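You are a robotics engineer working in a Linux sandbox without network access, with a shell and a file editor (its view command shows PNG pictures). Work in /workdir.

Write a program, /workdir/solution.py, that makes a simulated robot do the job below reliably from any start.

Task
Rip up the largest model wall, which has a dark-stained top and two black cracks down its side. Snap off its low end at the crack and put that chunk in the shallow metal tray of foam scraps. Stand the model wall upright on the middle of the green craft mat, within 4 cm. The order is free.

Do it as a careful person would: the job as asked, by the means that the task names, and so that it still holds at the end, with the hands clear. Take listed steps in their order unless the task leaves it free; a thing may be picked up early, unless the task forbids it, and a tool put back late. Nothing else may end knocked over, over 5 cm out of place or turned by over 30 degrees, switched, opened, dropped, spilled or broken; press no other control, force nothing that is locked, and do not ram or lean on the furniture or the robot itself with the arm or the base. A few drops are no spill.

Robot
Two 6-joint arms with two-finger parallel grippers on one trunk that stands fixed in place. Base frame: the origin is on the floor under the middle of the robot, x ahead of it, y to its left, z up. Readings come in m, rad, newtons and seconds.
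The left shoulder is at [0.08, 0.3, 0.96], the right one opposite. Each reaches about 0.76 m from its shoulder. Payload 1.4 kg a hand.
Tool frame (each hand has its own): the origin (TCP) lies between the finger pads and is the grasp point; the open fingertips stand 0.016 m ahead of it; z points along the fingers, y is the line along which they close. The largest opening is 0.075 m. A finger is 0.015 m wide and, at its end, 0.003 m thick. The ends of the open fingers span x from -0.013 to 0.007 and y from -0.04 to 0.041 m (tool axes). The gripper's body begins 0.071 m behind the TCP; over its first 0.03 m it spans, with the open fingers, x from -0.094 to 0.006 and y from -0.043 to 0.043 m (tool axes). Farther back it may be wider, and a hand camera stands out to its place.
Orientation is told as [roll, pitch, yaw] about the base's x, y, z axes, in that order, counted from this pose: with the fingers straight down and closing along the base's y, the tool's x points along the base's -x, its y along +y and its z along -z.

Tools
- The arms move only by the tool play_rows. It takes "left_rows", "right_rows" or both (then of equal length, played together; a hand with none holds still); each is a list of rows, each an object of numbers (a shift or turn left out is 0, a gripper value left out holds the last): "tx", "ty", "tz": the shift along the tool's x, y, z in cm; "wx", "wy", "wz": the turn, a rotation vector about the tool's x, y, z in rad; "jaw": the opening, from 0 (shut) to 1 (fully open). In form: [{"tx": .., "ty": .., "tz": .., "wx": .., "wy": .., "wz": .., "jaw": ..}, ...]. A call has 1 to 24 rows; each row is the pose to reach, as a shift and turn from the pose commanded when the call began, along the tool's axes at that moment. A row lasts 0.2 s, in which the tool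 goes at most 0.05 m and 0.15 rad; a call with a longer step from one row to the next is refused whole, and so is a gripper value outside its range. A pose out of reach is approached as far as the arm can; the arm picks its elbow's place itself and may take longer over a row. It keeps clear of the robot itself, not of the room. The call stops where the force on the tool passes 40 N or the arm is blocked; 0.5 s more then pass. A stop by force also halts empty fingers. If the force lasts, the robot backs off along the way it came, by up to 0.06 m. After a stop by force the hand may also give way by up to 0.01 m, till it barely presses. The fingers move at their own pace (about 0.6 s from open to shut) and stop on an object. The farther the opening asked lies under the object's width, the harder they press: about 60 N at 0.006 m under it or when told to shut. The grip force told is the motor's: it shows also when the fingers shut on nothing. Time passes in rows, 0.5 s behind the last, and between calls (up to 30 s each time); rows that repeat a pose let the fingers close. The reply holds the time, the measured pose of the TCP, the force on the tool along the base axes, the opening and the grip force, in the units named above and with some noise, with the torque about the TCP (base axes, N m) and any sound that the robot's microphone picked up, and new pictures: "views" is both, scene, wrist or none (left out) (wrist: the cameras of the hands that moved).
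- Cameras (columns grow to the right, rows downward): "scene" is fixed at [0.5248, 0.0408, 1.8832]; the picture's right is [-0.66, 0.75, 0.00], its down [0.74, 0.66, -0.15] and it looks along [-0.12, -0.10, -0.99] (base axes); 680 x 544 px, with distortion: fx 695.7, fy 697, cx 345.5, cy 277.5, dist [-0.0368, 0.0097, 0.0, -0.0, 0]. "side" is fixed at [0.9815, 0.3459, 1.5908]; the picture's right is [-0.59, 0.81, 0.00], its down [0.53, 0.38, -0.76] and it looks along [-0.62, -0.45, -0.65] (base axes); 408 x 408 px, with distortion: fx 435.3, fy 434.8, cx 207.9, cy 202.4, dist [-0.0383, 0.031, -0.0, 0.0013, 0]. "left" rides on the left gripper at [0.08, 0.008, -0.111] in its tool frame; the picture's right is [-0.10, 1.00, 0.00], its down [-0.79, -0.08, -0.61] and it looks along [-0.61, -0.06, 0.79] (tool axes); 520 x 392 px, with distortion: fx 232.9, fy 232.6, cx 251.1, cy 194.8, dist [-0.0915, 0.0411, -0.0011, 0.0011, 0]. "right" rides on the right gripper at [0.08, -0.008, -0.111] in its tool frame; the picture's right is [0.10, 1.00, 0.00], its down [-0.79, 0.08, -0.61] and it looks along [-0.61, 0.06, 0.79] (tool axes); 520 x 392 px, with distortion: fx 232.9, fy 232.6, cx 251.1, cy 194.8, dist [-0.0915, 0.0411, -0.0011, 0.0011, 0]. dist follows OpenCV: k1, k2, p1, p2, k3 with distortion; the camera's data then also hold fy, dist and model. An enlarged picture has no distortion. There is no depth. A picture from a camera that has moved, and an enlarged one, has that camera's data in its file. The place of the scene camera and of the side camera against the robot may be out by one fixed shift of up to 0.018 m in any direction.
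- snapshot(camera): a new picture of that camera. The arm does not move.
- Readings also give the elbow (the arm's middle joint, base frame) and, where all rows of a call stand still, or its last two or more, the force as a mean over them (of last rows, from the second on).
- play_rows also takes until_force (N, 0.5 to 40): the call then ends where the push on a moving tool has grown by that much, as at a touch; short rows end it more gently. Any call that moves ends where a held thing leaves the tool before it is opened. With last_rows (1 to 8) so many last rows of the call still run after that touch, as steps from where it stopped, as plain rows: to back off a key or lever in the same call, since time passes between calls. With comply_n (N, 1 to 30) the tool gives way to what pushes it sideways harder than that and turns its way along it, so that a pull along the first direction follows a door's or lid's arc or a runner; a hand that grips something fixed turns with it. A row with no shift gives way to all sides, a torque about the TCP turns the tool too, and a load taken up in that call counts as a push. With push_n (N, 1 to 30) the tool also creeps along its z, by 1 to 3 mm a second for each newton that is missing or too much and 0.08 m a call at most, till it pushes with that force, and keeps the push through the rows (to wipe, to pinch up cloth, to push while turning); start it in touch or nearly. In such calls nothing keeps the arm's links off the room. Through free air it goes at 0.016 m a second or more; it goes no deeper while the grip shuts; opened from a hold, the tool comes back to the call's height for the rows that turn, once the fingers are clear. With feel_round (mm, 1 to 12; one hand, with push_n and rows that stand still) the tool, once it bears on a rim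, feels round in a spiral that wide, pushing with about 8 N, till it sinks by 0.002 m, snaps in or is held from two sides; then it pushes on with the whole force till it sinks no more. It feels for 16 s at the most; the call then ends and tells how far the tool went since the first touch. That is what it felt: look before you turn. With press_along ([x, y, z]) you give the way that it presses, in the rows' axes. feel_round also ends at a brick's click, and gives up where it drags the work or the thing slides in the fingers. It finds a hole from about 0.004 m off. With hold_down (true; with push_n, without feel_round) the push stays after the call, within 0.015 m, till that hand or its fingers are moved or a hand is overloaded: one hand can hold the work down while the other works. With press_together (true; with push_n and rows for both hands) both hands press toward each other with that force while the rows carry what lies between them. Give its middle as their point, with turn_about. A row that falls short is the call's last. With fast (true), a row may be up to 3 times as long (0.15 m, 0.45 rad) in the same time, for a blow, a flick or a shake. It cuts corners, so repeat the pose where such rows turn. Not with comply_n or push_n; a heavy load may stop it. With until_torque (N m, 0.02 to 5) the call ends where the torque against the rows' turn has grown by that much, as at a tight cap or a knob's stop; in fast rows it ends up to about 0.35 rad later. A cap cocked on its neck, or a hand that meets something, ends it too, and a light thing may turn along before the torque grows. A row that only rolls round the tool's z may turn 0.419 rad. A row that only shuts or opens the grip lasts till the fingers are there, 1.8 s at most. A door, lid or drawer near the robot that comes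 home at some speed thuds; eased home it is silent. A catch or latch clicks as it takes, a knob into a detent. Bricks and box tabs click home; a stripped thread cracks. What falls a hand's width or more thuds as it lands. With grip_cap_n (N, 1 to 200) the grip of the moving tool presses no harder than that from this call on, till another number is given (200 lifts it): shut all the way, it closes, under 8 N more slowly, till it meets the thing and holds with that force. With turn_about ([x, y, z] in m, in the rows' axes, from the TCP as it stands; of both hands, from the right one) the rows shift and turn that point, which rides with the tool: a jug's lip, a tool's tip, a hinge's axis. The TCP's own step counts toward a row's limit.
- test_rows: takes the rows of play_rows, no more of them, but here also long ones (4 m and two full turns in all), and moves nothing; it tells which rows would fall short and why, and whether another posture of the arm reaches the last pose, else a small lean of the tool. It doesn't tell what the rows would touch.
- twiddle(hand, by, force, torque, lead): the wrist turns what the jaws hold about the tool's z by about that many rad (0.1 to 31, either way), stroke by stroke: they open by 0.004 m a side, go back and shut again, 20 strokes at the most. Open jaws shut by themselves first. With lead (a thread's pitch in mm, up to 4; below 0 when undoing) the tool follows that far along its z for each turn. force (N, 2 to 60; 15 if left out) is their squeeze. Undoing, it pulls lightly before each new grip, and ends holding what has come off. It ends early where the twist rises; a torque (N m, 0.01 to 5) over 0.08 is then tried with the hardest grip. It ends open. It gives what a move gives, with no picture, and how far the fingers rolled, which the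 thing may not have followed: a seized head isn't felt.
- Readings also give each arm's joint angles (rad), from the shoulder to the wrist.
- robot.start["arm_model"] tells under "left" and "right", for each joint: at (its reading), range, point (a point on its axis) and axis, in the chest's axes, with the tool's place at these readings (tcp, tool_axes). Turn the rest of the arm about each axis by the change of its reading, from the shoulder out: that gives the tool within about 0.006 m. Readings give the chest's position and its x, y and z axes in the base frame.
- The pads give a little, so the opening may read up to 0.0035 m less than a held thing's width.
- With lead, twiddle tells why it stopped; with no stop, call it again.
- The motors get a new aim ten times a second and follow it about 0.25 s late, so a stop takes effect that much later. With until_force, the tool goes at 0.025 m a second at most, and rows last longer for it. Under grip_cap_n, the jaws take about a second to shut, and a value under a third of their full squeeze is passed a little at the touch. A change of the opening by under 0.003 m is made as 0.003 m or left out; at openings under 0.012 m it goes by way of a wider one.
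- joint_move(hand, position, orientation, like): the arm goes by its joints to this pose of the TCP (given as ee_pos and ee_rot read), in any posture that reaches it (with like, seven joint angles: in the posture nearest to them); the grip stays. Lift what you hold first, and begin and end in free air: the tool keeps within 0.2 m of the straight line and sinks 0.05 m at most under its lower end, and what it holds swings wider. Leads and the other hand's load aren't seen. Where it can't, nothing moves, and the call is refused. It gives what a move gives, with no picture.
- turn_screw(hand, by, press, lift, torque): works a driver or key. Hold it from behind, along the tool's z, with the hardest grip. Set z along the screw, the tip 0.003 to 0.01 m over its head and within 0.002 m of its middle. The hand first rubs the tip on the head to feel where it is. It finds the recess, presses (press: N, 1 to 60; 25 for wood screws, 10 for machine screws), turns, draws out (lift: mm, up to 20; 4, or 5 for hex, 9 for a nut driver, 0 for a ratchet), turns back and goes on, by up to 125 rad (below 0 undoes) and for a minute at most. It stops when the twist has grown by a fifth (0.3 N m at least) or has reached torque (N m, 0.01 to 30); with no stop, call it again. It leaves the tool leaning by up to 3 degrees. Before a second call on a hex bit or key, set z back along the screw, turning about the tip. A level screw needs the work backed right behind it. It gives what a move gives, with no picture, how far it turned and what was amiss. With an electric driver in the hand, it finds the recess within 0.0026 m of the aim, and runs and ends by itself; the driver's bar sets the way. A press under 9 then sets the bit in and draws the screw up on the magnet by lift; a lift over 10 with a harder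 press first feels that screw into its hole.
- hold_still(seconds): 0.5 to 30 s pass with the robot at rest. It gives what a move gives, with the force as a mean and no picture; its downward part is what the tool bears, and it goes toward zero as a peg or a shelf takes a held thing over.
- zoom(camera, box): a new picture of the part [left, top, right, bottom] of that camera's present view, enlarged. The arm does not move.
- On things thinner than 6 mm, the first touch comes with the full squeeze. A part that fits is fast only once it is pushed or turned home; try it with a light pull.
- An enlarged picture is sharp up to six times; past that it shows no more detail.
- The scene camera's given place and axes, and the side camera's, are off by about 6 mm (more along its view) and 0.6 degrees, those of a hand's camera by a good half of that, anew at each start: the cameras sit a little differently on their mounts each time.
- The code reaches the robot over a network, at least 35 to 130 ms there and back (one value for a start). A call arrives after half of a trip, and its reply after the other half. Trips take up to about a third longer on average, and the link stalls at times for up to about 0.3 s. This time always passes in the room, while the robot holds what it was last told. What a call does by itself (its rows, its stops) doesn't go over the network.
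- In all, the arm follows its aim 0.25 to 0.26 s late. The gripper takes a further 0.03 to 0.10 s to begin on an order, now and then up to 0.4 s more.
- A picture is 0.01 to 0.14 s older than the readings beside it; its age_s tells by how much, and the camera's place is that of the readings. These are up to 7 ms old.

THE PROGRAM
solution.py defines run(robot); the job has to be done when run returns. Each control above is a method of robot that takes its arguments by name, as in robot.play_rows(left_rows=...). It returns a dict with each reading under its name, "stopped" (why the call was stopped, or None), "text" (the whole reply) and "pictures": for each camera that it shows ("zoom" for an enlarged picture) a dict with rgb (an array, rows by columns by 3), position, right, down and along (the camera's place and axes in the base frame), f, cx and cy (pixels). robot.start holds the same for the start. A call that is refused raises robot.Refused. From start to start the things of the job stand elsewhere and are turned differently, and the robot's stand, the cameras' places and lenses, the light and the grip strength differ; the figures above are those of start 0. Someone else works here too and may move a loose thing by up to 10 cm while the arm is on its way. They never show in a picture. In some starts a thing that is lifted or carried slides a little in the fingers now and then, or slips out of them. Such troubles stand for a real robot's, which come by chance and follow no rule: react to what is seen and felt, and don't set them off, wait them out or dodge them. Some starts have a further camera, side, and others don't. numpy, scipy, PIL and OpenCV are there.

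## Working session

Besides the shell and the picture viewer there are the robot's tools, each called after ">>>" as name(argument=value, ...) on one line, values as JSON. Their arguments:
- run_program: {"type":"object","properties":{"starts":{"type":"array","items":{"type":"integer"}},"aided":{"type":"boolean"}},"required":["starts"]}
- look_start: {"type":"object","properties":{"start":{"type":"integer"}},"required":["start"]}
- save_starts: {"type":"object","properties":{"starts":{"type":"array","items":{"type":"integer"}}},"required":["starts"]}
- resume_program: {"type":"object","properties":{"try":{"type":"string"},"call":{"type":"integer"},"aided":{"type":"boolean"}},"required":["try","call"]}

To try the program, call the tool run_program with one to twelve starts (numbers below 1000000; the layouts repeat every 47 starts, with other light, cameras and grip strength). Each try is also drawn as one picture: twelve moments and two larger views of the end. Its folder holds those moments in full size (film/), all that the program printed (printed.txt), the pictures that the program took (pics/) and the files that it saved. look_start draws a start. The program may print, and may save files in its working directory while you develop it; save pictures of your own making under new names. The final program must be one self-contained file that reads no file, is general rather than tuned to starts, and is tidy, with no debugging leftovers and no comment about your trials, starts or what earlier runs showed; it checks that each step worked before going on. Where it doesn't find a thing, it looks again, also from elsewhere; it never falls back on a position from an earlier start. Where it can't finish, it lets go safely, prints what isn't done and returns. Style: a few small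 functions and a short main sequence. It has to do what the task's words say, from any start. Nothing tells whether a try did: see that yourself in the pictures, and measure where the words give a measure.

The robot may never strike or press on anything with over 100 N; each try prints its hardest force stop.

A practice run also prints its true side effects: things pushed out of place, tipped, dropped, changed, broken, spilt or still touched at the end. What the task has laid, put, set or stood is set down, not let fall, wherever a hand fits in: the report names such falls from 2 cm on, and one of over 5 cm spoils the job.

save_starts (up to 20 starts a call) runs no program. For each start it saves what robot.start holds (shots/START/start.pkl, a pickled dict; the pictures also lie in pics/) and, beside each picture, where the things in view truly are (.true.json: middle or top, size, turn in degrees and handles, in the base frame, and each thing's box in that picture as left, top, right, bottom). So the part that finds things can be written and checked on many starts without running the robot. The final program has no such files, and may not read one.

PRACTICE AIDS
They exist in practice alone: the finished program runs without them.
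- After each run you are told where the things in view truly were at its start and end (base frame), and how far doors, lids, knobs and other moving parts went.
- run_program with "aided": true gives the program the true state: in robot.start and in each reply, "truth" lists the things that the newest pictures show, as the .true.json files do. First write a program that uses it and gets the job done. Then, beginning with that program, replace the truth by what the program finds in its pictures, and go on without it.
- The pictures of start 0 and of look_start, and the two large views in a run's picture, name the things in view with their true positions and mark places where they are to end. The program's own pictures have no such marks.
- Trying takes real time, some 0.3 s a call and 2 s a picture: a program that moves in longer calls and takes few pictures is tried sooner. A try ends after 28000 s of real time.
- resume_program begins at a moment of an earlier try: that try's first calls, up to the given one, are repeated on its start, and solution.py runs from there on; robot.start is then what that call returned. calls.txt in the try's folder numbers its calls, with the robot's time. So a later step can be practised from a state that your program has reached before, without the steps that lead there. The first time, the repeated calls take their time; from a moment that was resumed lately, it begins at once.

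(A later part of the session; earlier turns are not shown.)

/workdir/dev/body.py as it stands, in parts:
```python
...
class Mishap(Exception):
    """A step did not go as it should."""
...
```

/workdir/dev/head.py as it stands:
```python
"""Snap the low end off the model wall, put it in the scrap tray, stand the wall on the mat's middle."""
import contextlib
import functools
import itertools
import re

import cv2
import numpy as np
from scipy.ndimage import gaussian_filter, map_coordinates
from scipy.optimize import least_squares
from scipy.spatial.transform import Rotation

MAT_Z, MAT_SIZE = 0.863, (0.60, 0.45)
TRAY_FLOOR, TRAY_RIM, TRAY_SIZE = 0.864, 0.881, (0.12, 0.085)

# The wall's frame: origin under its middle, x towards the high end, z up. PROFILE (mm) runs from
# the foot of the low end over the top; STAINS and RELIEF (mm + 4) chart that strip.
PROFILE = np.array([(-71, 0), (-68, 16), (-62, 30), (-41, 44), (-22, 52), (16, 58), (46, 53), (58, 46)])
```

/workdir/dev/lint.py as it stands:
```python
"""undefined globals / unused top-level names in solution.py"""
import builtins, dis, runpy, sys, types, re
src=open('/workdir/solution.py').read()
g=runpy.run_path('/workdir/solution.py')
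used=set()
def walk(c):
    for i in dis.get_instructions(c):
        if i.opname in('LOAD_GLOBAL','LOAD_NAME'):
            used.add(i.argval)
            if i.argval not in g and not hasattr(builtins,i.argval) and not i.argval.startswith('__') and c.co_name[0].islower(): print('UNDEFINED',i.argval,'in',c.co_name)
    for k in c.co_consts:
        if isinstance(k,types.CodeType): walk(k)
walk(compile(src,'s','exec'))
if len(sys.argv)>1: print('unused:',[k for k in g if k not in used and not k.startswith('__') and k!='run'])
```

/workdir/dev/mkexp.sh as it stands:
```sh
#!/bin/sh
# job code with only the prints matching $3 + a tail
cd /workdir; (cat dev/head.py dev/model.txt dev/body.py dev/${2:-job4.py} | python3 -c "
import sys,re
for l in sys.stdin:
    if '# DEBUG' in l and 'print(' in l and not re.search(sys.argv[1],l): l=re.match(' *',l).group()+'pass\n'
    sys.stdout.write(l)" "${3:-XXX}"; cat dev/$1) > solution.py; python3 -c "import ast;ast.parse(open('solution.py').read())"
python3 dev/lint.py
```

>>> run_program(starts=[125,126,127,128,129,130,131,132,133,135,136,137])

```text
start 125: the program ran to its end; ended at 171 s after 119 calls; force stops 0; side effects: none; picture: runs/071_start125/film.png
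truly, at the start (base frame, m): cracked wall end middle [0.455, -0.057, 0.88], turned 10.0 degrees; scrap tray middle [0.485, 0.191, 0.871], turned 82.0 degrees; model wall middle [0.518, -0.046, 0.897], turned 10.0 degrees; middle of the craft mat top [0.662, -0.204, 0.863], turned 90.0 degrees; red paint brush middle [0.459, -0.182, 0.867], turned 91.0 degrees; black paint bottle middle [0.5, 0.3, 0.909], turned 65.0 degrees; dryer heat switch middle [0.581, -0.374, 0.902], slid to 0.01 (shut 0.0, open 0.02); lid middle [0.5, 0.3, 0.953], turned 65.0 degrees; foam offcut middle [0.501, 0.229, 0.869], turned -8.0 degrees; white paint bottle middle [0.508, 0.358, 0.909], turned 77.0 degrees; foam offcut middle [0.47, 0.157, 0.869], turned -8.0 degrees; lid middle [0.508, 0.358, 0.953], turned 77.0 degrees; grey paint bottle middle [0.5, 0.416, 0.909], turned 89.0 degrees; dryer speed switch middle [0.587, -0.426, 0.91], slid to 0.0 (shut 0.0, open 0.02); lid middle [0.5, 0.416, 0.953], turned 89.0 degrees; foam offcut middle [0.5, 0.158, 0.869], turned -8.0 degrees
truly, at the end (base frame, m): cracked wall end middle [0.484, 0.183, 0.881], turned 73.0 degrees; scrap tray middle [0.485, 0.191, 0.871], turned 82.0 degrees; model wall middle [0.658, -0.194, 0.895], turned -178.0 degrees; middle of the craft mat top [0.662, -0.204, 0.863], turned 90.0 degrees; lid middle [0.5, 0.416, 0.953], turned 89.0 degrees; lid middle [0.508, 0.358, 0.953], turned 77.0 degrees; lid middle [0.5, 0.3, 0.953], turned 65.0 degrees; grey paint bottle middle [0.5, 0.416, 0.909], turned 89.0 degrees; white paint bottle middle [0.508, 0.358, 0.909], turned 77.0 degrees; black paint bottle middle [0.5, 0.3, 0.909], turned 65.0 degrees; lid middle [0.508, 0.474, 0.953], turned 101.0 degrees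; umber paint bottle middle [0.508, 0.474, 0.909], turned 101.0 degrees; lid middle [0.5, 0.532, 0.953], turned 113.0 degrees; foam offcut middle [0.501, 0.229, 0.869], turned -8.0 degrees; ochre paint bottle middle [0.5, 0.532, 0.909], turned 113.0 degrees; red paint brush middle [0.459, -0.182, 0.867], turned 91.0 degrees
truly, parts that move: dryer heat switch slides from 0 (shut) to 20 (open) mm: 10 at the start, 10 to 10 on the way, 10 at the end; dryer speed switch slides from 0 (shut) to 20 (open) mm: 0 at the start, 0 to 0 on the way, 0 at the end

start 126: the program ran to its end; ended at 188 s after 154 calls; force stops 0; side effects: wall tipped; picture: runs/071_start126/film.png
truly, at the start (base frame, m): cracked wall end middle [0.57, -0.119, 0.88], turned 118.0 degrees; scrap tray middle [0.592, 0.207, 0.871], turned -92.0 degrees; model wall middle [0.54, -0.062, 0.895], turned 118.0 degrees; middle of the craft mat top [0.662, -0.204, 0.863], turned 90.0 degrees; red paint brush middle [0.459, -0.182, 0.867], turned 91.0 degrees; black paint bottle middle [0.5, 0.3, 0.909], turned 65.0 degrees; dryer heat switch middle [0.581, -0.374, 0.902], slid to 0.01 (shut 0.0, open 0.02); lid middle [0.5, 0.3, 0.953], turned 65.0 degrees; white paint bottle middle [0.508, 0.358, 0.909], turned 77.0 degrees; lid middle [0.508, 0.358, 0.953], turned 77.0 degrees; grey paint bottle middle [0.5, 0.416, 0.909], turned 89.0 degrees; dryer speed switch middle [0.587, -0.426, 0.91], slid to 0.0 (shut 0.0, open 0.02); lid middle [0.5, 0.416, 0.953], turned 89.0 degrees; umber paint bottle middle [0.508, 0.474, 0.909], turned 101.0 degrees; foam offcut middle [0.573, 0.238, 0.869], turned 178.0 degrees; lid middle [0.508, 0.474, 0.953], turned 101.0 degrees
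truly, at the end (base frame, m): cracked wall end middle [0.551, -0.146, 0.881], turned 129.0 degrees; scrap tray middle [0.592, 0.207, 0.871], turned -92.0 degrees; model wall middle [0.498, -0.106, 0.881], turned 129.0 degrees; middle of the craft mat top [0.662, -0.204, 0.863], turned 90.0 degrees; lid middle [0.508, 0.358, 0.953], turned 77.0 degrees; lid middle [0.5, 0.3, 0.953], turned 65.0 degrees; lid middle [0.5, 0.416, 0.953], turned 89.0 degrees; white paint bottle middle [0.508, 0.358, 0.909], turned 77.0 degrees; black paint bottle middle [0.5, 0.3, 0.909], turned 65.0 degrees; grey paint bottle middle [0.5, 0.416, 0.909], turned 89.0 degrees; lid middle [0.508, 0.474, 0.953], turned 101.0 degrees; umber paint bottle middle [0.508, 0.474, 0.909], turned 101.0 degrees; lid middle [0.5, 0.532, 0.953], turned 113.0 degrees; red paint brush middle [0.442, -0.184, 0.867], turned 97.0 degrees; ochre paint bottle middle [0.5, 0.532, 0.909], turned 113.0 degrees; dryer heat switch middle [0.581, -0.374, 0.902], slid to 0.01 (shut 0.0, open 0.02)
truly, parts that move: dryer heat switch slides from 0 (shut) to 20 (open) mm: 10 at the start, 10 to 10 on the way, 10 at the end; dryer speed switch slides from 0 (shut) to 20 (open) mm: 0 at the start, 0 to 0 on the way, 0 at the end
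Trouble: row 1 steps farther than a row can; nothing moved
Trouble: the wall is not in sight
Trouble: the wall is not in sight
Trouble: the wall is not in sight
Trouble: the wall is not in sight
Not done: snapping the low end off the wall
Trouble: the low end is still on the wall
Trouble: the low end is still on the wall
Trouble: the low end is still on the wall
Trouble: the low end is still on the wall
Trouble: the low end is still on the wall
Not done: putting the chunk in the tray
Trouble: the wall is not in sight
Trouble: the wall is not in sight
Trouble: the wall is not in sight
Trouble: the wall is not in sight
Trouble: the wall is not in sight
Not done: standing the wall on the middle of the mat

start 127: the program ran to its end; ended at 177 s after 131 calls; force stops 0; side effects: none; picture: runs/071_start127/film.png
truly, at the start (base frame, m): cracked wall end middle [0.461, -0.041, 0.882], turned 1.0 degrees; scrap tray middle [0.405, 0.258, 0.871], turned -174.0 degrees; model wall middle [0.525, -0.041, 0.896], turned 1.0 degrees; middle of the craft mat top [0.562, -0.154, 0.863], turned 90.0 degrees; foam offcut middle [0.364, 0.264, 0.869], turned 96.0 degrees; foam offcut middle [0.441, 0.252, 0.869], turned 97.0 degrees; foam offcut middle [0.433, 0.281, 0.869], turned 96.0 degrees; dryer heat switch middle [0.481, -0.324, 0.902], slid to 0.01 (shut 0.0, open 0.02); foam offcut middle [0.38, 0.132, 0.861], turned 140.0 degrees; black paint bottle middle [0.4, 0.35, 0.909], turned 65.0 degrees; lid middle [0.4, 0.35, 0.953], turned 65.0 degrees; long palette middle [0.443, 0.084, 0.864], turned 90.0 degrees; hair dryer middle [0.537, -0.369, 0.9], turned 6.0 degrees; red paint brush middle [0.359, -0.132, 0.867], turned 91.0 degrees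; white paint bottle middle [0.408, 0.408, 0.909], turned 77.0 degrees; lid middle [0.408, 0.408, 0.953], turned 77.0 degrees
truly, at the end (base frame, m): cracked wall end middle [0.402, 0.254, 0.881], turned 9.0 degrees; scrap tray middle [0.409, 0.257, 0.871], turned -173.0 degrees; model wall middle [0.56, -0.156, 0.895], turned -177.0 degrees; middle of the craft mat top [0.562, -0.154, 0.863], turned 90.0 degrees; lid middle [0.4, 0.35, 0.953], turned 65.0 degrees; lid middle [0.408, 0.408, 0.953], turned 77.0 degrees; black paint bottle middle [0.4, 0.35, 0.909], turned 65.0 degrees; lid middle [0.4, 0.466, 0.953], turned 89.0 degrees; white paint bottle middle [0.408, 0.408, 0.909], turned 77.0 degrees; grey paint bottle middle [0.4, 0.466, 0.909], turned 89.0 degrees; foam offcut middle [0.368, 0.264, 0.869], turned 97.0 degrees; lid middle [0.408, 0.524, 0.953], turned 101.0 degrees; dryer speed switch middle [0.484, -0.38, 0.91], slid to 0.0 (shut 0.0, open 0.02); foam offcut middle [0.437, 0.28, 0.869], turned 97.0 degrees; dryer heat switch middle [0.476, -0.328, 0.902], slid to 0.01 (shut 0.0, open 0.02); umber paint bottle middle [0.408, 0.524, 0.909], turned 101.0 degrees
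truly, parts that move: dryer heat switch slides from 0 (shut) to 20 (open) mm: 10 at the start, 10 to 10 on the way, 10 at the end; dryer speed switch slides from 0 (shut) to 20 (open) mm: 0 at the start, 0 to 0 on the way, 0 at the end

start 128: the program ran to its end; ended at 159 s after 114 calls; force stops 0; side effects: none; picture: runs/071_start128/film.png
truly, at the start (base frame, m): cracked wall end middle [0.521, -0.066, 0.88], turned -121.0 degrees; scrap tray middle [0.455, 0.198, 0.871], turned 19.0 degrees; model wall middle [0.488, -0.121, 0.895], turned -121.0 degrees; middle of the craft mat top [0.612, -0.204, 0.863], turned 90.0 degrees; red paint brush middle [0.409, -0.182, 0.867], turned 91.0 degrees; black paint bottle middle [0.45, 0.3, 0.909], turned 65.0 degrees; dryer heat switch middle [0.531, -0.374, 0.902], slid to 0.01 (shut 0.0, open 0.02); foam offcut middle [0.418, 0.196, 0.869], turned -71.0 degrees; lid middle [0.45, 0.3, 0.953], turned 65.0 degrees; white paint bottle middle [0.458, 0.358, 0.909], turned 77.0 degrees; lid middle [0.458, 0.358, 0.953], turned 77.0 degrees; foam offcut middle [0.433, 0.17, 0.869], turned -71.0 degrees; dryer speed switch middle [0.537, -0.426, 0.91], slid to 0.0 (shut 0.0, open 0.02); grey paint bottle middle [0.45, 0.416, 0.909], turned 89.0 degrees; lid middle [0.45, 0.416, 0.953], turned 89.0 degrees; foam offcut middle [0.496, 0.2, 0.869], turned -71.0 degrees
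truly, at the end (base frame, m): cracked wall end middle [0.473, 0.223, 0.881], turned 29.0 degrees; scrap tray middle [0.451, 0.204, 0.871], turned 24.0 degrees; model wall middle [0.599, -0.194, 0.895], turned -178.0 degrees; middle of the craft mat top [0.612, -0.204, 0.863], turned 90.0 degrees; lid middle [0.458, 0.358, 0.953], turned 77.0 degrees; lid middle [0.45, 0.416, 0.953], turned 89.0 degrees; lid middle [0.45, 0.3, 0.953], turned 65.0 degrees; white paint bottle middle [0.458, 0.358, 0.909], turned 77.0 degrees; grey paint bottle middle [0.45, 0.416, 0.909], turned 89.0 degrees; lid middle [0.458, 0.474, 0.953], turned 101.0 degrees; black paint bottle middle [0.45, 0.3, 0.909], turned 65.0 degrees; umber paint bottle middle [0.458, 0.474, 0.909], turned 101.0 degrees; lid middle [0.45, 0.532, 0.953], turned 113.0 degrees; foam offcut middle [0.415, 0.199, 0.869], turned -66.0 degrees; ochre paint bottle middle [0.45, 0.532, 0.909], turned 113.0 degrees; dryer heat switch middle [0.531, -0.374, 0.902], slid to 0.01 (shut 0.0, open 0.02)
truly, parts that move: dryer heat switch slides from 0 (shut) to 20 (open) mm: 10 at the start, 10 to 10 on the way, 10 at the end; dryer speed switch slides from 0 (shut) to 20 (open) mm: 0 at the start, 0 to 0 on the way, 0 at the end

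start 129: the program ran to its end; ended at 192 s after 143 calls; force stops 0; side effects: none; picture: runs/071_start129/film.png
truly, at the start (base frame, m): cracked wall end middle [0.547, -0.118, 0.88], turned -172.0 degrees; scrap tray middle [0.562, 0.197, 0.871], turned 89.0 degrees; model wall middle [0.484, -0.126, 0.895], turned -172.0 degrees; middle of the craft mat top [0.562, -0.204, 0.863], turned 90.0 degrees; black paint bottle middle [0.4, 0.3, 0.909], turned 65.0 degrees; lid middle [0.4, 0.3, 0.953], turned 65.0 degrees; dryer heat switch middle [0.481, -0.374, 0.902], slid to 0.01 (shut 0.0, open 0.02); red paint brush middle [0.359, -0.182, 0.867], turned 91.0 degrees; white paint bottle middle [0.408, 0.358, 0.909], turned 77.0 degrees; foam offcut middle [0.38, 0.082, 0.861], turned 140.0 degrees; lid middle [0.408, 0.358, 0.953], turned 77.0 degrees; dryer speed switch middle [0.487, -0.426, 0.91], slid to 0.0 (shut 0.0, open 0.02); small model wall middle [0.52, 0.33, 0.889], turned -84.0 degrees; foam offcut middle [0.551, 0.162, 0.869], turned -1.0 degrees; foam offcut middle [0.573, 0.237, 0.869], turned -1.0 degrees; craft mat middle [0.562, -0.204, 0.861], turned 90.0 degrees
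truly, at the end (base frame, m): cracked wall end middle [0.555, 0.189, 0.881], turned 43.0 degrees; scrap tray middle [0.564, 0.197, 0.871], turned 89.0 degrees; model wall middle [0.552, -0.2, 0.895], turned -178.0 degrees; middle of the craft mat top [0.562, -0.204, 0.863], turned 90.0 degrees; lid middle [0.408, 0.358, 0.953], turned 77.0 degrees; lid middle [0.4, 0.416, 0.953], turned 89.0 degrees; lid middle [0.4, 0.3, 0.953], turned 65.0 degrees; white paint bottle middle [0.408, 0.358, 0.909], turned 77.0 degrees; grey paint bottle middle [0.4, 0.416, 0.909], turned 89.0 degrees; black paint bottle middle [0.4, 0.3, 0.909], turned 65.0 degrees; lid middle [0.408, 0.474, 0.953], turned 101.0 degrees; umber paint bottle middle [0.408, 0.474, 0.909], turned 101.0 degrees; lid middle [0.4, 0.532, 0.953], turned 113.0 degrees; dryer heat switch middle [0.481, -0.374, 0.902], slid to 0.01 (shut 0.0, open 0.02); dryer speed switch middle [0.487, -0.426, 0.91], slid to 0.0 (shut 0.0, open 0.02); ochre paint bottle middle [0.4, 0.532, 0.909], turned 113.0 degrees
truly, parts that move: dryer heat switch slides from 0 (shut) to 20 (open) mm: 10 at the start, 10 to 10 on the way, 10 at the end; dryer speed switch slides from 0 (shut) to 20 (open) mm: 0 at the start, 0 to 0 on the way, 0 at the end
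Trouble: stopped in row 19 (right hand): the held thing left the tool; the commanded pose is now the measured one

start 130: the program ran to its end; ended at 183 s after 133 calls; force stops 0; side effects: none; picture: runs/071_start130/film.png
truly, at the start (base frame, m): cracked wall end middle [0.663, -0.036, 0.88], turned -109.0 degrees; scrap tray middle [0.549, 0.236, 0.871], turned -176.0 degrees; model wall middle [0.641, -0.097, 0.895], turned -109.0 degrees; middle of the craft mat top [0.612, -0.154, 0.863], turned 90.0 degrees; dryer heat switch middle [0.531, -0.324, 0.902], slid to 0.01 (shut 0.0, open 0.02); black paint bottle middle [0.45, 0.35, 0.909], turned 65.0 degrees; dryer speed switch middle [0.537, -0.376, 0.91], slid to 0.0 (shut 0.0, open 0.02); lid middle [0.45, 0.35, 0.953], turned 65.0 degrees; red paint brush middle [0.409, -0.132, 0.867], turned 91.0 degrees; white paint bottle middle [0.458, 0.408, 0.909], turned 77.0 degrees; lid middle [0.458, 0.408, 0.953], turned 77.0 degrees; foam offcut middle [0.509, 0.244, 0.869], turned 94.0 degrees; hair dryer middle [0.587, -0.369, 0.9], turned 6.0 degrees; grey paint bottle middle [0.45, 0.466, 0.909], turned 89.0 degrees; lid middle [0.45, 0.466, 0.953], turned 89.0 degrees; craft mat middle [0.612, -0.154, 0.861], turned 90.0 degrees
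truly, at the end (base frame, m): cracked wall end middle [0.569, 0.235, 0.877], turned 17.0 degrees; scrap tray middle [0.549, 0.236, 0.871], turned -176.0 degrees; model wall middle [0.619, -0.151, 0.895], turned -178.0 degrees; middle of the craft mat top [0.612, -0.154, 0.863], turned 90.0 degrees; lid middle [0.45, 0.35, 0.953], turned 65.0 degrees; lid middle [0.458, 0.408, 0.953], turned 77.0 degrees; black paint bottle middle [0.45, 0.35, 0.909], turned 65.0 degrees; lid middle [0.45, 0.466, 0.953], turned 89.0 degrees; white paint bottle middle [0.458, 0.408, 0.909], turned 77.0 degrees; grey paint bottle middle [0.45, 0.466, 0.909], turned 89.0 degrees; lid middle [0.458, 0.524, 0.953], turned 101.0 degrees; umber paint bottle middle [0.458, 0.524, 0.909], turned 101.0 degrees; dryer speed switch middle [0.537, -0.376, 0.91], slid to 0.0 (shut 0.0, open 0.02); dryer heat switch middle [0.531, -0.324, 0.902], slid to 0.01 (shut 0.0, open 0.02); lid middle [0.45, 0.582, 0.953], turned 113.0 degrees; foam offcut middle [0.509, 0.244, 0.869], turned 94.0 degrees
truly, parts that move: dryer heat switch slides from 0 (shut) to 20 (open) mm: 10 at the start, 10 to 10 on the way, 10 at the end; dryer speed switch slides from 0 (shut) to 20 (open) mm: 0 at the start, 0 to 0 on the way, 0 at the end

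start 131: the program ran to its end; ended at 166 s after 126 calls; force stops 0; side effects: none; picture: runs/071_start131/film.png
truly, at the start (base frame, m): cracked wall end middle [0.629, -0.079, 0.88], turned 179.0 degrees; scrap tray middle [0.543, 0.233, 0.871], turned -16.0 degrees; model wall middle [0.565, -0.077, 0.895], turned 179.0 degrees; middle of the craft mat top [0.612, -0.154, 0.863], turned 90.0 degrees; dryer heat switch middle [0.531, -0.324, 0.902], slid to 0.01 (shut 0.0, open 0.02); black paint bottle middle [0.45, 0.35, 0.909], turned 65.0 degrees; dryer speed switch middle [0.537, -0.376, 0.91], slid to 0.0 (shut 0.0, open 0.02); lid middle [0.45, 0.35, 0.953], turned 65.0 degrees; red paint brush middle [0.409, -0.132, 0.867], turned 91.0 degrees; white paint bottle middle [0.458, 0.408, 0.909], turned 77.0 degrees; lid middle [0.458, 0.408, 0.953], turned 77.0 degrees; foam offcut middle [0.512, 0.253, 0.869], turned -106.0 degrees; hair dryer middle [0.587, -0.369, 0.9], turned 6.0 degrees; foam offcut middle [0.508, 0.223, 0.869], turned -106.0 degrees; grey paint bottle middle [0.45, 0.466, 0.909], turned 89.0 degrees; lid middle [0.45, 0.466, 0.953], turned 89.0 degrees
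truly, at the end (base frame, m): cracked wall end middle [0.539, 0.237, 0.881], turned -18.0 degrees; scrap tray middle [0.545, 0.233, 0.871], turned -16.0 degrees; model wall middle [0.614, -0.141, 0.895], turned 179.0 degrees; middle of the craft mat top [0.612, -0.154, 0.863], turned 90.0 degrees; lid middle [0.45, 0.35, 0.953], turned 65.0 degrees; lid middle [0.458, 0.408, 0.953], turned 77.0 degrees; lid middle [0.45, 0.466, 0.953], turned 89.0 degrees; black paint bottle middle [0.45, 0.35, 0.909], turned 65.0 degrees; white paint bottle middle [0.458, 0.408, 0.909], turned 77.0 degrees; grey paint bottle middle [0.45, 0.466, 0.909], turned 89.0 degrees; lid middle [0.458, 0.524, 0.953], turned 101.0 degrees; umber paint bottle middle [0.458, 0.524, 0.909], turned 101.0 degrees; dryer speed switch middle [0.537, -0.376, 0.91], slid to 0.0 (shut 0.0, open 0.02); dryer heat switch middle [0.531, -0.324, 0.902], slid to 0.01 (shut 0.0, open 0.02); lid middle [0.45, 0.582, 0.953], turned 113.0 degrees; foam offcut middle [0.514, 0.252, 0.869], turned -106.0 degrees
truly, parts that move: dryer heat switch slides from 0 (shut) to 20 (open) mm: 10 at the start, 10 to 10 on the way, 10 at the end; dryer speed switch slides from 0 (shut) to 20 (open) mm: 0 at the start, 0 to 0 on the way, 0 at the end

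start 132: the program ran to its end; ended at 928 s after 720 calls; force stops 0; side effects: none; picture: runs/071_start132/film.png
truly, at the start (base frame, m): cracked wall end middle [0.591, -0.152, 0.88], turned 19.0 degrees; scrap tray middle [0.523, 0.19, 0.871], turned 22.0 degrees; model wall middle [0.652, -0.13, 0.895], turned 19.0 degrees; middle of the craft mat top [0.662, -0.204, 0.863], turned 90.0 degrees; red paint brush middle [0.459, -0.182, 0.867], turned 91.0 degrees; black paint bottle middle [0.5, 0.3, 0.909], turned 65.0 degrees; dryer heat switch middle [0.581, -0.374, 0.902], slid to 0.01 (shut 0.0, open 0.02); lid middle [0.5, 0.3, 0.953], turned 65.0 degrees; white paint bottle middle [0.508, 0.358, 0.909], turned 77.0 degrees; foam offcut middle [0.486, 0.186, 0.869], turned -68.0 degrees; lid middle [0.508, 0.358, 0.953], turned 77.0 degrees; grey paint bottle middle [0.5, 0.416, 0.909], turned 89.0 degrees; dryer speed switch middle [0.587, -0.426, 0.91], slid to 0.0 (shut 0.0, open 0.02); lid middle [0.5, 0.416, 0.953], turned 89.0 degrees; foam offcut middle [0.502, 0.16, 0.869], turned -68.0 degrees; umber paint bottle middle [0.508, 0.474, 0.909], turned 101.0 degrees
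truly, at the end (base frame, m): cracked wall end middle [0.727, -0.201, 0.88], turned 180.0 degrees; scrap tray middle [0.523, 0.19, 0.871], turned 22.0 degrees; model wall middle [0.663, -0.2, 0.895], turned 180.0 degrees; middle of the craft mat top [0.662, -0.204, 0.863], turned 90.0 degrees; lid middle [0.5, 0.416, 0.953], turned 89.0 degrees; lid middle [0.508, 0.358, 0.953], turned 77.0 degrees; lid middle [0.5, 0.3, 0.953], turned 65.0 degrees; grey paint bottle middle [0.5, 0.416, 0.909], turned 89.0 degrees; white paint bottle middle [0.508, 0.358, 0.909], turned 77.0 degrees; black paint bottle middle [0.5, 0.3, 0.909], turned 65.0 degrees; lid middle [0.508, 0.474, 0.953], turned 101.0 degrees; umber paint bottle middle [0.508, 0.474, 0.909], turned 101.0 degrees; lid middle [0.5, 0.532, 0.953], turned 113.0 degrees; ochre paint bottle middle [0.5, 0.532, 0.909], turned 113.0 degrees; foam offcut middle [0.486, 0.186, 0.869], turned -68.0 degrees; red paint brush middle [0.459, -0.182, 0.867], turned 91.0 degrees
truly, parts that move: dryer heat switch slides from 0 (shut) to 20 (open) mm: 10 at the start, 10 to 10 on the way, 10 at the end; dryer speed switch slides from 0 (shut) to 20 (open) mm: 0 at the start, 0 to 0 on the way, 0 at the end
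Trouble: stopped in row 5 (right hand): the held thing left the tool; the commanded pose is now the measured one
Trouble: the wall does not come to stand in its place
Trouble: stopped in row 5 (right hand): the held thing left the tool; the commanded pose is now the measured one
Trouble: the wall does not come to stand in its place
Trouble: the wall does not come to stand in its place
Not done: snapping the low end off the wall
Trouble: the low end is still on the wall
Trouble: the low end is still on the wall
Trouble: the low end is still on the wall
Trouble: the low end is still on the wall
Trouble: the low end is still on the wall
Not done: putting the chunk in the tray

start 133: the program ran to its end; ended at 169 s after 121 calls; force stops 0; side effects: none; picture: runs/071_start133/film.png
truly, at the start (base frame, m): cracked wall end middle [0.599, -0.138, 0.88], turned -166.0 degrees; scrap tray middle [0.511, 0.202, 0.871], turned 164.0 degrees; model wall middle [0.537, -0.154, 0.895], turned -166.0 degrees; middle of the craft mat top [0.612, -0.204, 0.863], turned 90.0 degrees; red paint brush middle [0.409, -0.182, 0.867], turned 91.0 degrees; black paint bottle middle [0.45, 0.3, 0.909], turned 65.0 degrees; dryer heat switch middle [0.531, -0.374, 0.902], slid to 0.01 (shut 0.0, open 0.02); lid middle [0.45, 0.3, 0.953], turned 65.0 degrees; white paint bottle middle [0.458, 0.358, 0.909], turned 77.0 degrees; lid middle [0.458, 0.358, 0.953], turned 77.0 degrees; grey paint bottle middle [0.45, 0.416, 0.909], turned 89.0 degrees; dryer speed switch middle [0.537, -0.426, 0.91], slid to 0.0 (shut 0.0, open 0.02); foam offcut middle [0.476, 0.223, 0.869], turned 74.0 degrees; lid middle [0.45, 0.416, 0.953], turned 89.0 degrees; umber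 paint bottle middle [0.458, 0.474, 0.909], turned 101.0 degrees; craft mat middle [0.612, -0.204, 0.861], turned 90.0 degrees
truly, at the end (base frame, m): cracked wall end middle [0.521, 0.199, 0.875], turned -14.0 degrees; scrap tray middle [0.512, 0.202, 0.871], turned 164.0 degrees; model wall middle [0.608, -0.197, 0.895], turned 180.0 degrees; middle of the craft mat top [0.612, -0.204, 0.863], turned 90.0 degrees; lid middle [0.458, 0.358, 0.953], turned 77.0 degrees; lid middle [0.45, 0.416, 0.953], turned 89.0 degrees; lid middle [0.45, 0.3, 0.953], turned 65.0 degrees; white paint bottle middle [0.458, 0.358, 0.909], turned 77.0 degrees; grey paint bottle middle [0.45, 0.416, 0.909], turned 89.0 degrees; black paint bottle middle [0.45, 0.3, 0.909], turned 65.0 degrees; lid middle [0.458, 0.474, 0.953], turned 101.0 degrees; umber paint bottle middle [0.458, 0.474, 0.909], turned 101.0 degrees; lid middle [0.45, 0.532, 0.953], turned 113.0 degrees; ochre paint bottle middle [0.45, 0.532, 0.909], turned 113.0 degrees; dryer heat switch middle [0.531, -0.374, 0.902], slid to 0.01 (shut 0.0, open 0.02); red paint brush middle [0.409, -0.182, 0.867], turned 91.0 degrees
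truly, parts that move: dryer heat switch slides from 0 (shut) to 20 (open) mm: 10 at the start, 10 to 10 on the way, 10 at the end; dryer speed switch slides from 0 (shut) to 20 (open) mm: 0 at the start, 0 to 0 on the way, 0 at the end

start 135: the program ran to its end; ended at 267 s after 200 calls; force stops 0; side effects: none; picture: runs/071_start135/film.png
truly, at the start (base frame, m): cracked wall end middle [0.509, -0.068, 0.88], turned -150.0 degrees; scrap tray middle [0.403, 0.242, 0.871], turned -27.0 degrees; model wall middle [0.453, -0.1, 0.895], turned -150.0 degrees; middle of the craft mat top [0.562, -0.154, 0.863], turned 90.0 degrees; foam offcut middle [0.367, 0.238, 0.869], turned -117.0 degrees; dryer heat switch middle [0.481, -0.324, 0.902], slid to 0.01 (shut 0.0, open 0.02); foam offcut middle [0.376, 0.267, 0.869], turned -117.0 degrees; dryer speed switch middle [0.487, -0.376, 0.91], slid to 0.0 (shut 0.0, open 0.02); foam offcut middle [0.434, 0.214, 0.869], turned -117.0 degrees; black paint bottle middle [0.4, 0.35, 0.909], turned 65.0 degrees; lid middle [0.4, 0.35, 0.953], turned 65.0 degrees; hair dryer middle [0.537, -0.369, 0.9], turned 6.0 degrees; red paint brush middle [0.359, -0.132, 0.867], turned 91.0 degrees; white paint bottle middle [0.408, 0.408, 0.909], turned 77.0 degrees; lid middle [0.408, 0.408, 0.953], turned 77.0 degrees; long palette middle [0.443, 0.084, 0.864], turned 90.0 degrees
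truly, at the end (base frame, m): cracked wall end middle [0.425, 0.082, 0.882], turned -1.0 degrees; scrap tray middle [0.403, 0.242, 0.871], turned -27.0 degrees; model wall middle [0.564, -0.148, 0.895], turned 180.0 degrees; middle of the craft mat top [0.562, -0.154, 0.863], turned 90.0 degrees; lid middle [0.4, 0.35, 0.953], turned 65.0 degrees; lid middle [0.408, 0.408, 0.953], turned 77.0 degrees; lid middle [0.4, 0.466, 0.953], turned 89.0 degrees; black paint bottle middle [0.4, 0.35, 0.909], turned 65.0 degrees; white paint bottle middle [0.408, 0.408, 0.909], turned 77.0 degrees; grey paint bottle middle [0.4, 0.466, 0.909], turned 89.0 degrees; lid middle [0.408, 0.524, 0.953], turned 101.0 degrees; foam offcut middle [0.376, 0.267, 0.869], turned -117.0 degrees; dryer speed switch middle [0.487, -0.376, 0.91], slid to 0.0 (shut 0.0, open 0.02); dryer heat switch middle [0.481, -0.324, 0.902], slid to 0.01 (shut 0.0, open 0.02); foam offcut middle [0.367, 0.238, 0.869], turned -117.0 degrees; umber paint bottle middle [0.408, 0.524, 0.909], turned 101.0 degrees
truly, parts that move: dryer heat switch slides from 0 (shut) to 20 (open) mm: 10 at the start, 10 to 10 on the way, 10 at the end; dryer speed switch slides from 0 (shut) to 20 (open) mm: 0 at the start, 0 to 0 on the way, 0 at the end
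Trouble: the tray is not in sight
Trouble: the tray is not in sight
Trouble: the tray is not in sight
Trouble: the tray is not in sight
Trouble: the tray is not in sight
Not done: putting the chunk in the tray
Trouble: stopped in row 18 (right hand): the held thing left the tool; the commanded pose is now the measured one
Trouble: stopped in row 10 (right hand): the held thing left the tool; the commanded pose is now the measured one

start 136: the program ran to its end; ended at 217 s after 161 calls; force stops 0; side effects: wall tipped; picture: runs/071_start136/film.png
truly, at the start (base frame, m): cracked wall end middle [0.516, -0.07, 0.88], turned -111.0 degrees; scrap tray middle [0.478, 0.21, 0.871], turned 1.0 degrees; model wall middle [0.492, -0.13, 0.895], turned -111.0 degrees; middle of the craft mat top [0.612, -0.204, 0.863], turned 90.0 degrees; red paint brush middle [0.409, -0.182, 0.867], turned 91.0 degrees; black paint bottle middle [0.45, 0.3, 0.909], turned 65.0 degrees; foam offcut middle [0.442, 0.219, 0.869], turned -89.0 degrees; lid middle [0.45, 0.3, 0.953], turned 65.0 degrees; white paint bottle middle [0.458, 0.358, 0.909], turned 77.0 degrees; lid middle [0.458, 0.358, 0.953], turned 77.0 degrees; foam offcut middle [0.448, 0.19, 0.869], turned -89.0 degrees; grey paint bottle middle [0.45, 0.416, 0.909], turned 89.0 degrees; dryer speed switch middle [0.537, -0.426, 0.91], slid to 0.0 (shut 0.0, open 0.02); lid middle [0.45, 0.416, 0.953], turned 89.0 degrees; umber paint bottle middle [0.458, 0.474, 0.909], turned 101.0 degrees; foam offcut middle [0.518, 0.2, 0.869], turned -89.0 degrees
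truly, at the end (base frame, m): cracked wall end middle [0.492, 0.206, 0.869], turned 134.0 degrees; scrap tray middle [0.478, 0.21, 0.871], turned 1.0 degrees; model wall middle [0.447, -0.091, 0.881], turned -109.0 degrees; middle of the craft mat top [0.612, -0.203, 0.863], turned 90.0 degrees; lid middle [0.458, 0.358, 0.953], turned 77.0 degrees; lid middle [0.45, 0.416, 0.953], turned 89.0 degrees; lid middle [0.45, 0.3, 0.953], turned 65.0 degrees; white paint bottle middle [0.458, 0.358, 0.909], turned 77.0 degrees; grey paint bottle middle [0.45, 0.416, 0.909], turned 89.0 degrees; black paint bottle middle [0.45, 0.3, 0.909], turned 65.0 degrees; lid middle [0.458, 0.474, 0.953], turned 101.0 degrees; umber paint bottle middle [0.458, 0.474, 0.909], turned 101.0 degrees; lid middle [0.45, 0.532, 0.953], turned 113.0 degrees; foam offcut middle [0.443, 0.219, 0.869], turned -89.0 degrees; ochre paint bottle middle [0.45, 0.532, 0.909], turned 113.0 degrees; dryer heat switch middle [0.531, -0.374, 0.902], slid to 0.01 (shut 0.0, open 0.02)
truly, parts that move: dryer speed switch slides from 0 (shut) to 20 (open) mm: 0 at the start, 0 to 0 on the way, 0 at the end; dryer heat switch slides from 0 (shut) to 20 (open) mm: 10 at the start, 10 to 10 on the way, 10 at the end
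Trouble: the fingers missed the wall
Trouble: the wall is not in sight
Trouble: the wall is not in sight
Trouble: the wall is not in sight
Trouble: the wall is not in sight
Not done: standing the wall on the middle of the mat

start 137: the program ran to its end; ended at 329 s after 231 calls; force stops 0; side effects: none; picture: runs/071_start137/film.png
truly, at the start (base frame, m): cracked wall end middle [0.662, -0.147, 0.88], turned 154.0 degrees; scrap tray middle [0.565, 0.189, 0.871], turned 152.0 degrees; model wall middle [0.604, -0.119, 0.895], turned 154.0 degrees; middle of the craft mat top [0.612, -0.204, 0.863], turned 90.0 degrees; red paint brush middle [0.411, -0.182, 0.867], turned 90.0 degrees; black paint bottle middle [0.45, 0.3, 0.909], turned 65.0 degrees; dryer heat switch middle [0.531, -0.374, 0.902], slid to 0.01 (shut 0.0, open 0.02); lid middle [0.45, 0.3, 0.953], turned 65.0 degrees; white paint bottle middle [0.458, 0.358, 0.909], turned 77.0 degrees; lid middle [0.458, 0.358, 0.953], turned 77.0 degrees; dryer speed switch middle [0.537, -0.426, 0.91], slid to 0.0 (shut 0.0, open 0.02); grey paint bottle middle [0.45, 0.416, 0.909], turned 89.0 degrees; lid middle [0.45, 0.416, 0.953], turned 89.0 degrees; umber paint bottle middle [0.458, 0.474, 0.909], turned 101.0 degrees; craft mat middle [0.612, -0.204, 0.861], turned 90.0 degrees; lid middle [0.458, 0.474, 0.953], turned 101.0 degrees
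truly, at the end (base frame, m): cracked wall end middle [0.556, 0.193, 0.881], turned -17.0 degrees; scrap tray middle [0.566, 0.189, 0.871], turned 152.0 degrees; model wall middle [0.634, -0.202, 0.895], turned -175.0 degrees; middle of the craft mat top [0.612, -0.204, 0.863], turned 90.0 degrees; lid middle [0.458, 0.358, 0.953], turned 77.0 degrees; lid middle [0.45, 0.416, 0.953], turned 89.0 degrees; lid middle [0.45, 0.3, 0.953], turned 65.0 degrees; white paint bottle middle [0.458, 0.358, 0.909], turned 77.0 degrees; grey paint bottle middle [0.45, 0.416, 0.909], turned 89.0 degrees; black paint bottle middle [0.45, 0.3, 0.909], turned 65.0 degrees; lid middle [0.458, 0.474, 0.953], turned 101.0 degrees; umber paint bottle middle [0.458, 0.474, 0.909], turned 101.0 degrees; lid middle [0.45, 0.532, 0.953], turned 113.0 degrees; dryer heat switch middle [0.531, -0.374, 0.902], slid to 0.01 (shut 0.0, open 0.02); ochre paint bottle middle [0.45, 0.532, 0.909], turned 113.0 degrees; red paint brush middle [0.411, -0.182, 0.867], turned 90.0 degrees
truly, parts that move: dryer heat switch slides from 0 (shut) to 20 (open) mm: 10 at the start, 10 to 10 on the way, 10 at the end; dryer speed switch slides from 0 (shut) to 20 (open) mm: 0 at the start, 0 to 0 on the way, 0 at the end
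Trouble: row 1 steps farther than a row can; nothing moved
Trouble: row 1 steps farther than a row can; nothing moved
Trouble: the wall has been moved
```

```bash
cd /workdir; ls runs/071_start126/pics/*.png | xargs -n1 basename | tr '\n' ' ' | cut -c1-900; echo; ls runs/071_start126/film; sed -n 1,80p runs/071_start126/calls.txt | awk '{printf "%s:%s:%s ", $1,$2,substr($4,1,4)}'
```

```text
000_left.png 000_right.png 000_scene.png 000_side.png 006_scene.png 007_right.png 008_left.png 009_scene.png 012_right.png 014_right.png 030_scene.png 031_right.png 032_left.png 033_scene.png 034_side.png 036_right.png 041_left.png 047_scene.png 048_right.png 049_left.png 050_scene.png 051_side.png 053_right.png 058_left.png 064_scene.png 065_right.png 066_left.png 067_scene.png 068_side.png 070_right.png 075_left.png 081_scene.png 082_right.png 083_left.png 084_scene.png 085_side.png 087_right.png 092_left.png 109_scene.png 110_side.png 112_right.png 117_left.png 123_scene.png 124_side.png 126_right.png 131_left.png 137_scene.png 138_side.png 140_right.png 145_left.png 150_scene.png 151_side.png 153_right.png 158_left.png 163_scene.png 164_side.png 166_right.png 171_left.png 

00_0s.png
01_8s.png
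02_31s.png
03_43s.png
04_53s.png
05_70s.png
06_85s.png
07_105s.png
08_125s.png
09_140s.png
10_167s.png
11_188s.png
1:2.0:play 2:3.5:play 3:5.5:play 4:7.0:play 5:7.1:snap 6:7.9:snap 7:8.0:snap 8:8.1:snap 9:14.6:play 10:14.7:snap 11:17.6:play 12:17.8:snap 13:19.8:play 14:21.4:play 15:24.9:play 16:25.7:play 17:26.5:play 18:27.5:play 19:28.3:play 20:29.1:play 21:30.6:play 22:31.6:play 23:34.4:play 24:34.5:snap 25:35.4:snap 26:35.5:snap 27:36.4:snap 28:37.2:snap 29:39.9:play 30:40.0:snap 31:41.1:play 32:43.1:play 33:45.8:play 34:46.0:snap 35:47.7:play 36:49.8:play 37:51.3:play 38:52.1:play 39:52.2:snap 40:53.0:snap 41:53.1:snap 42:53.2:snap 43:54.1:snap 44:56.9:play 45:57.0:snap 46:58.0:play 47:60.1:play 48:62.8:play 49:62.9:snap 50:64.0:play 51:66.0:play 52:67.7:play 53:68.5:play 54:68.8:snap 55:69.6:snap 56:69.7:snap 57:69.8:snap 58:70.8:snap 59:73.6:play 60:73.8:snap 61:74.8:play 62:76.8:play 63:79.6:play 64:79.7:snap 65:80.7:play 66:82.7:play 67:84.5:play 68:85.3:play 69:85.4:snap 70:86.2:snap 71:86.3:snap 72:86.5:snap 73:87.3:snap 74:90.0:play 75:90.4:snap 76:91.4:play 77:93.4:play 78:96.2:play 79:96.3:snap 80:97.3:play 
```

View /workdir/runs/071_start126/film.png

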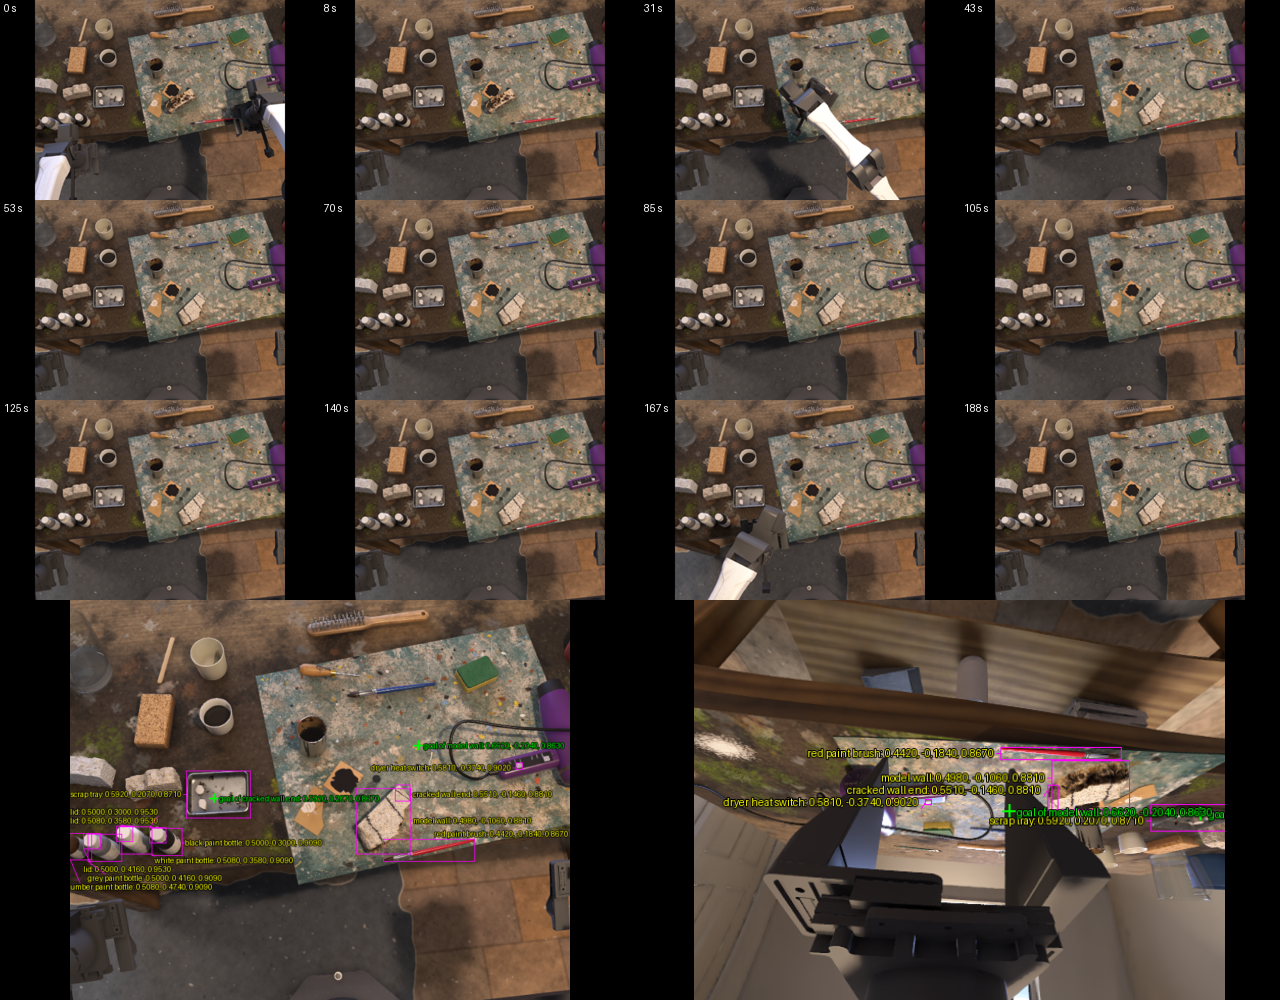

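```bash
cd /workdir && cat > dev/log.py <<'E'


_print = print
def print(*a, **k):
    with open('log.txt', 'a') as f:
        _print(*a, file=f)
    if str(a[0]).startswith(('Trouble', 'Not done')):
        _print(*a)
_attempt = attempt
def attempt(job, step, wording):
    if job.readings['time_s'] < 400 and not getattr(job, 'gave_up', 0):
        _attempt(job, step, wording)
_views = views
def views(job):
    print('  t=%.0f' % job.readings['time_s'])
    if job.readings['time_s'] > 330: raise Mishap('practice time limit')
    return _views(job)
E
sh dev/mkexp.sh log.py job10.py '.'
```

```text
(no output)
```

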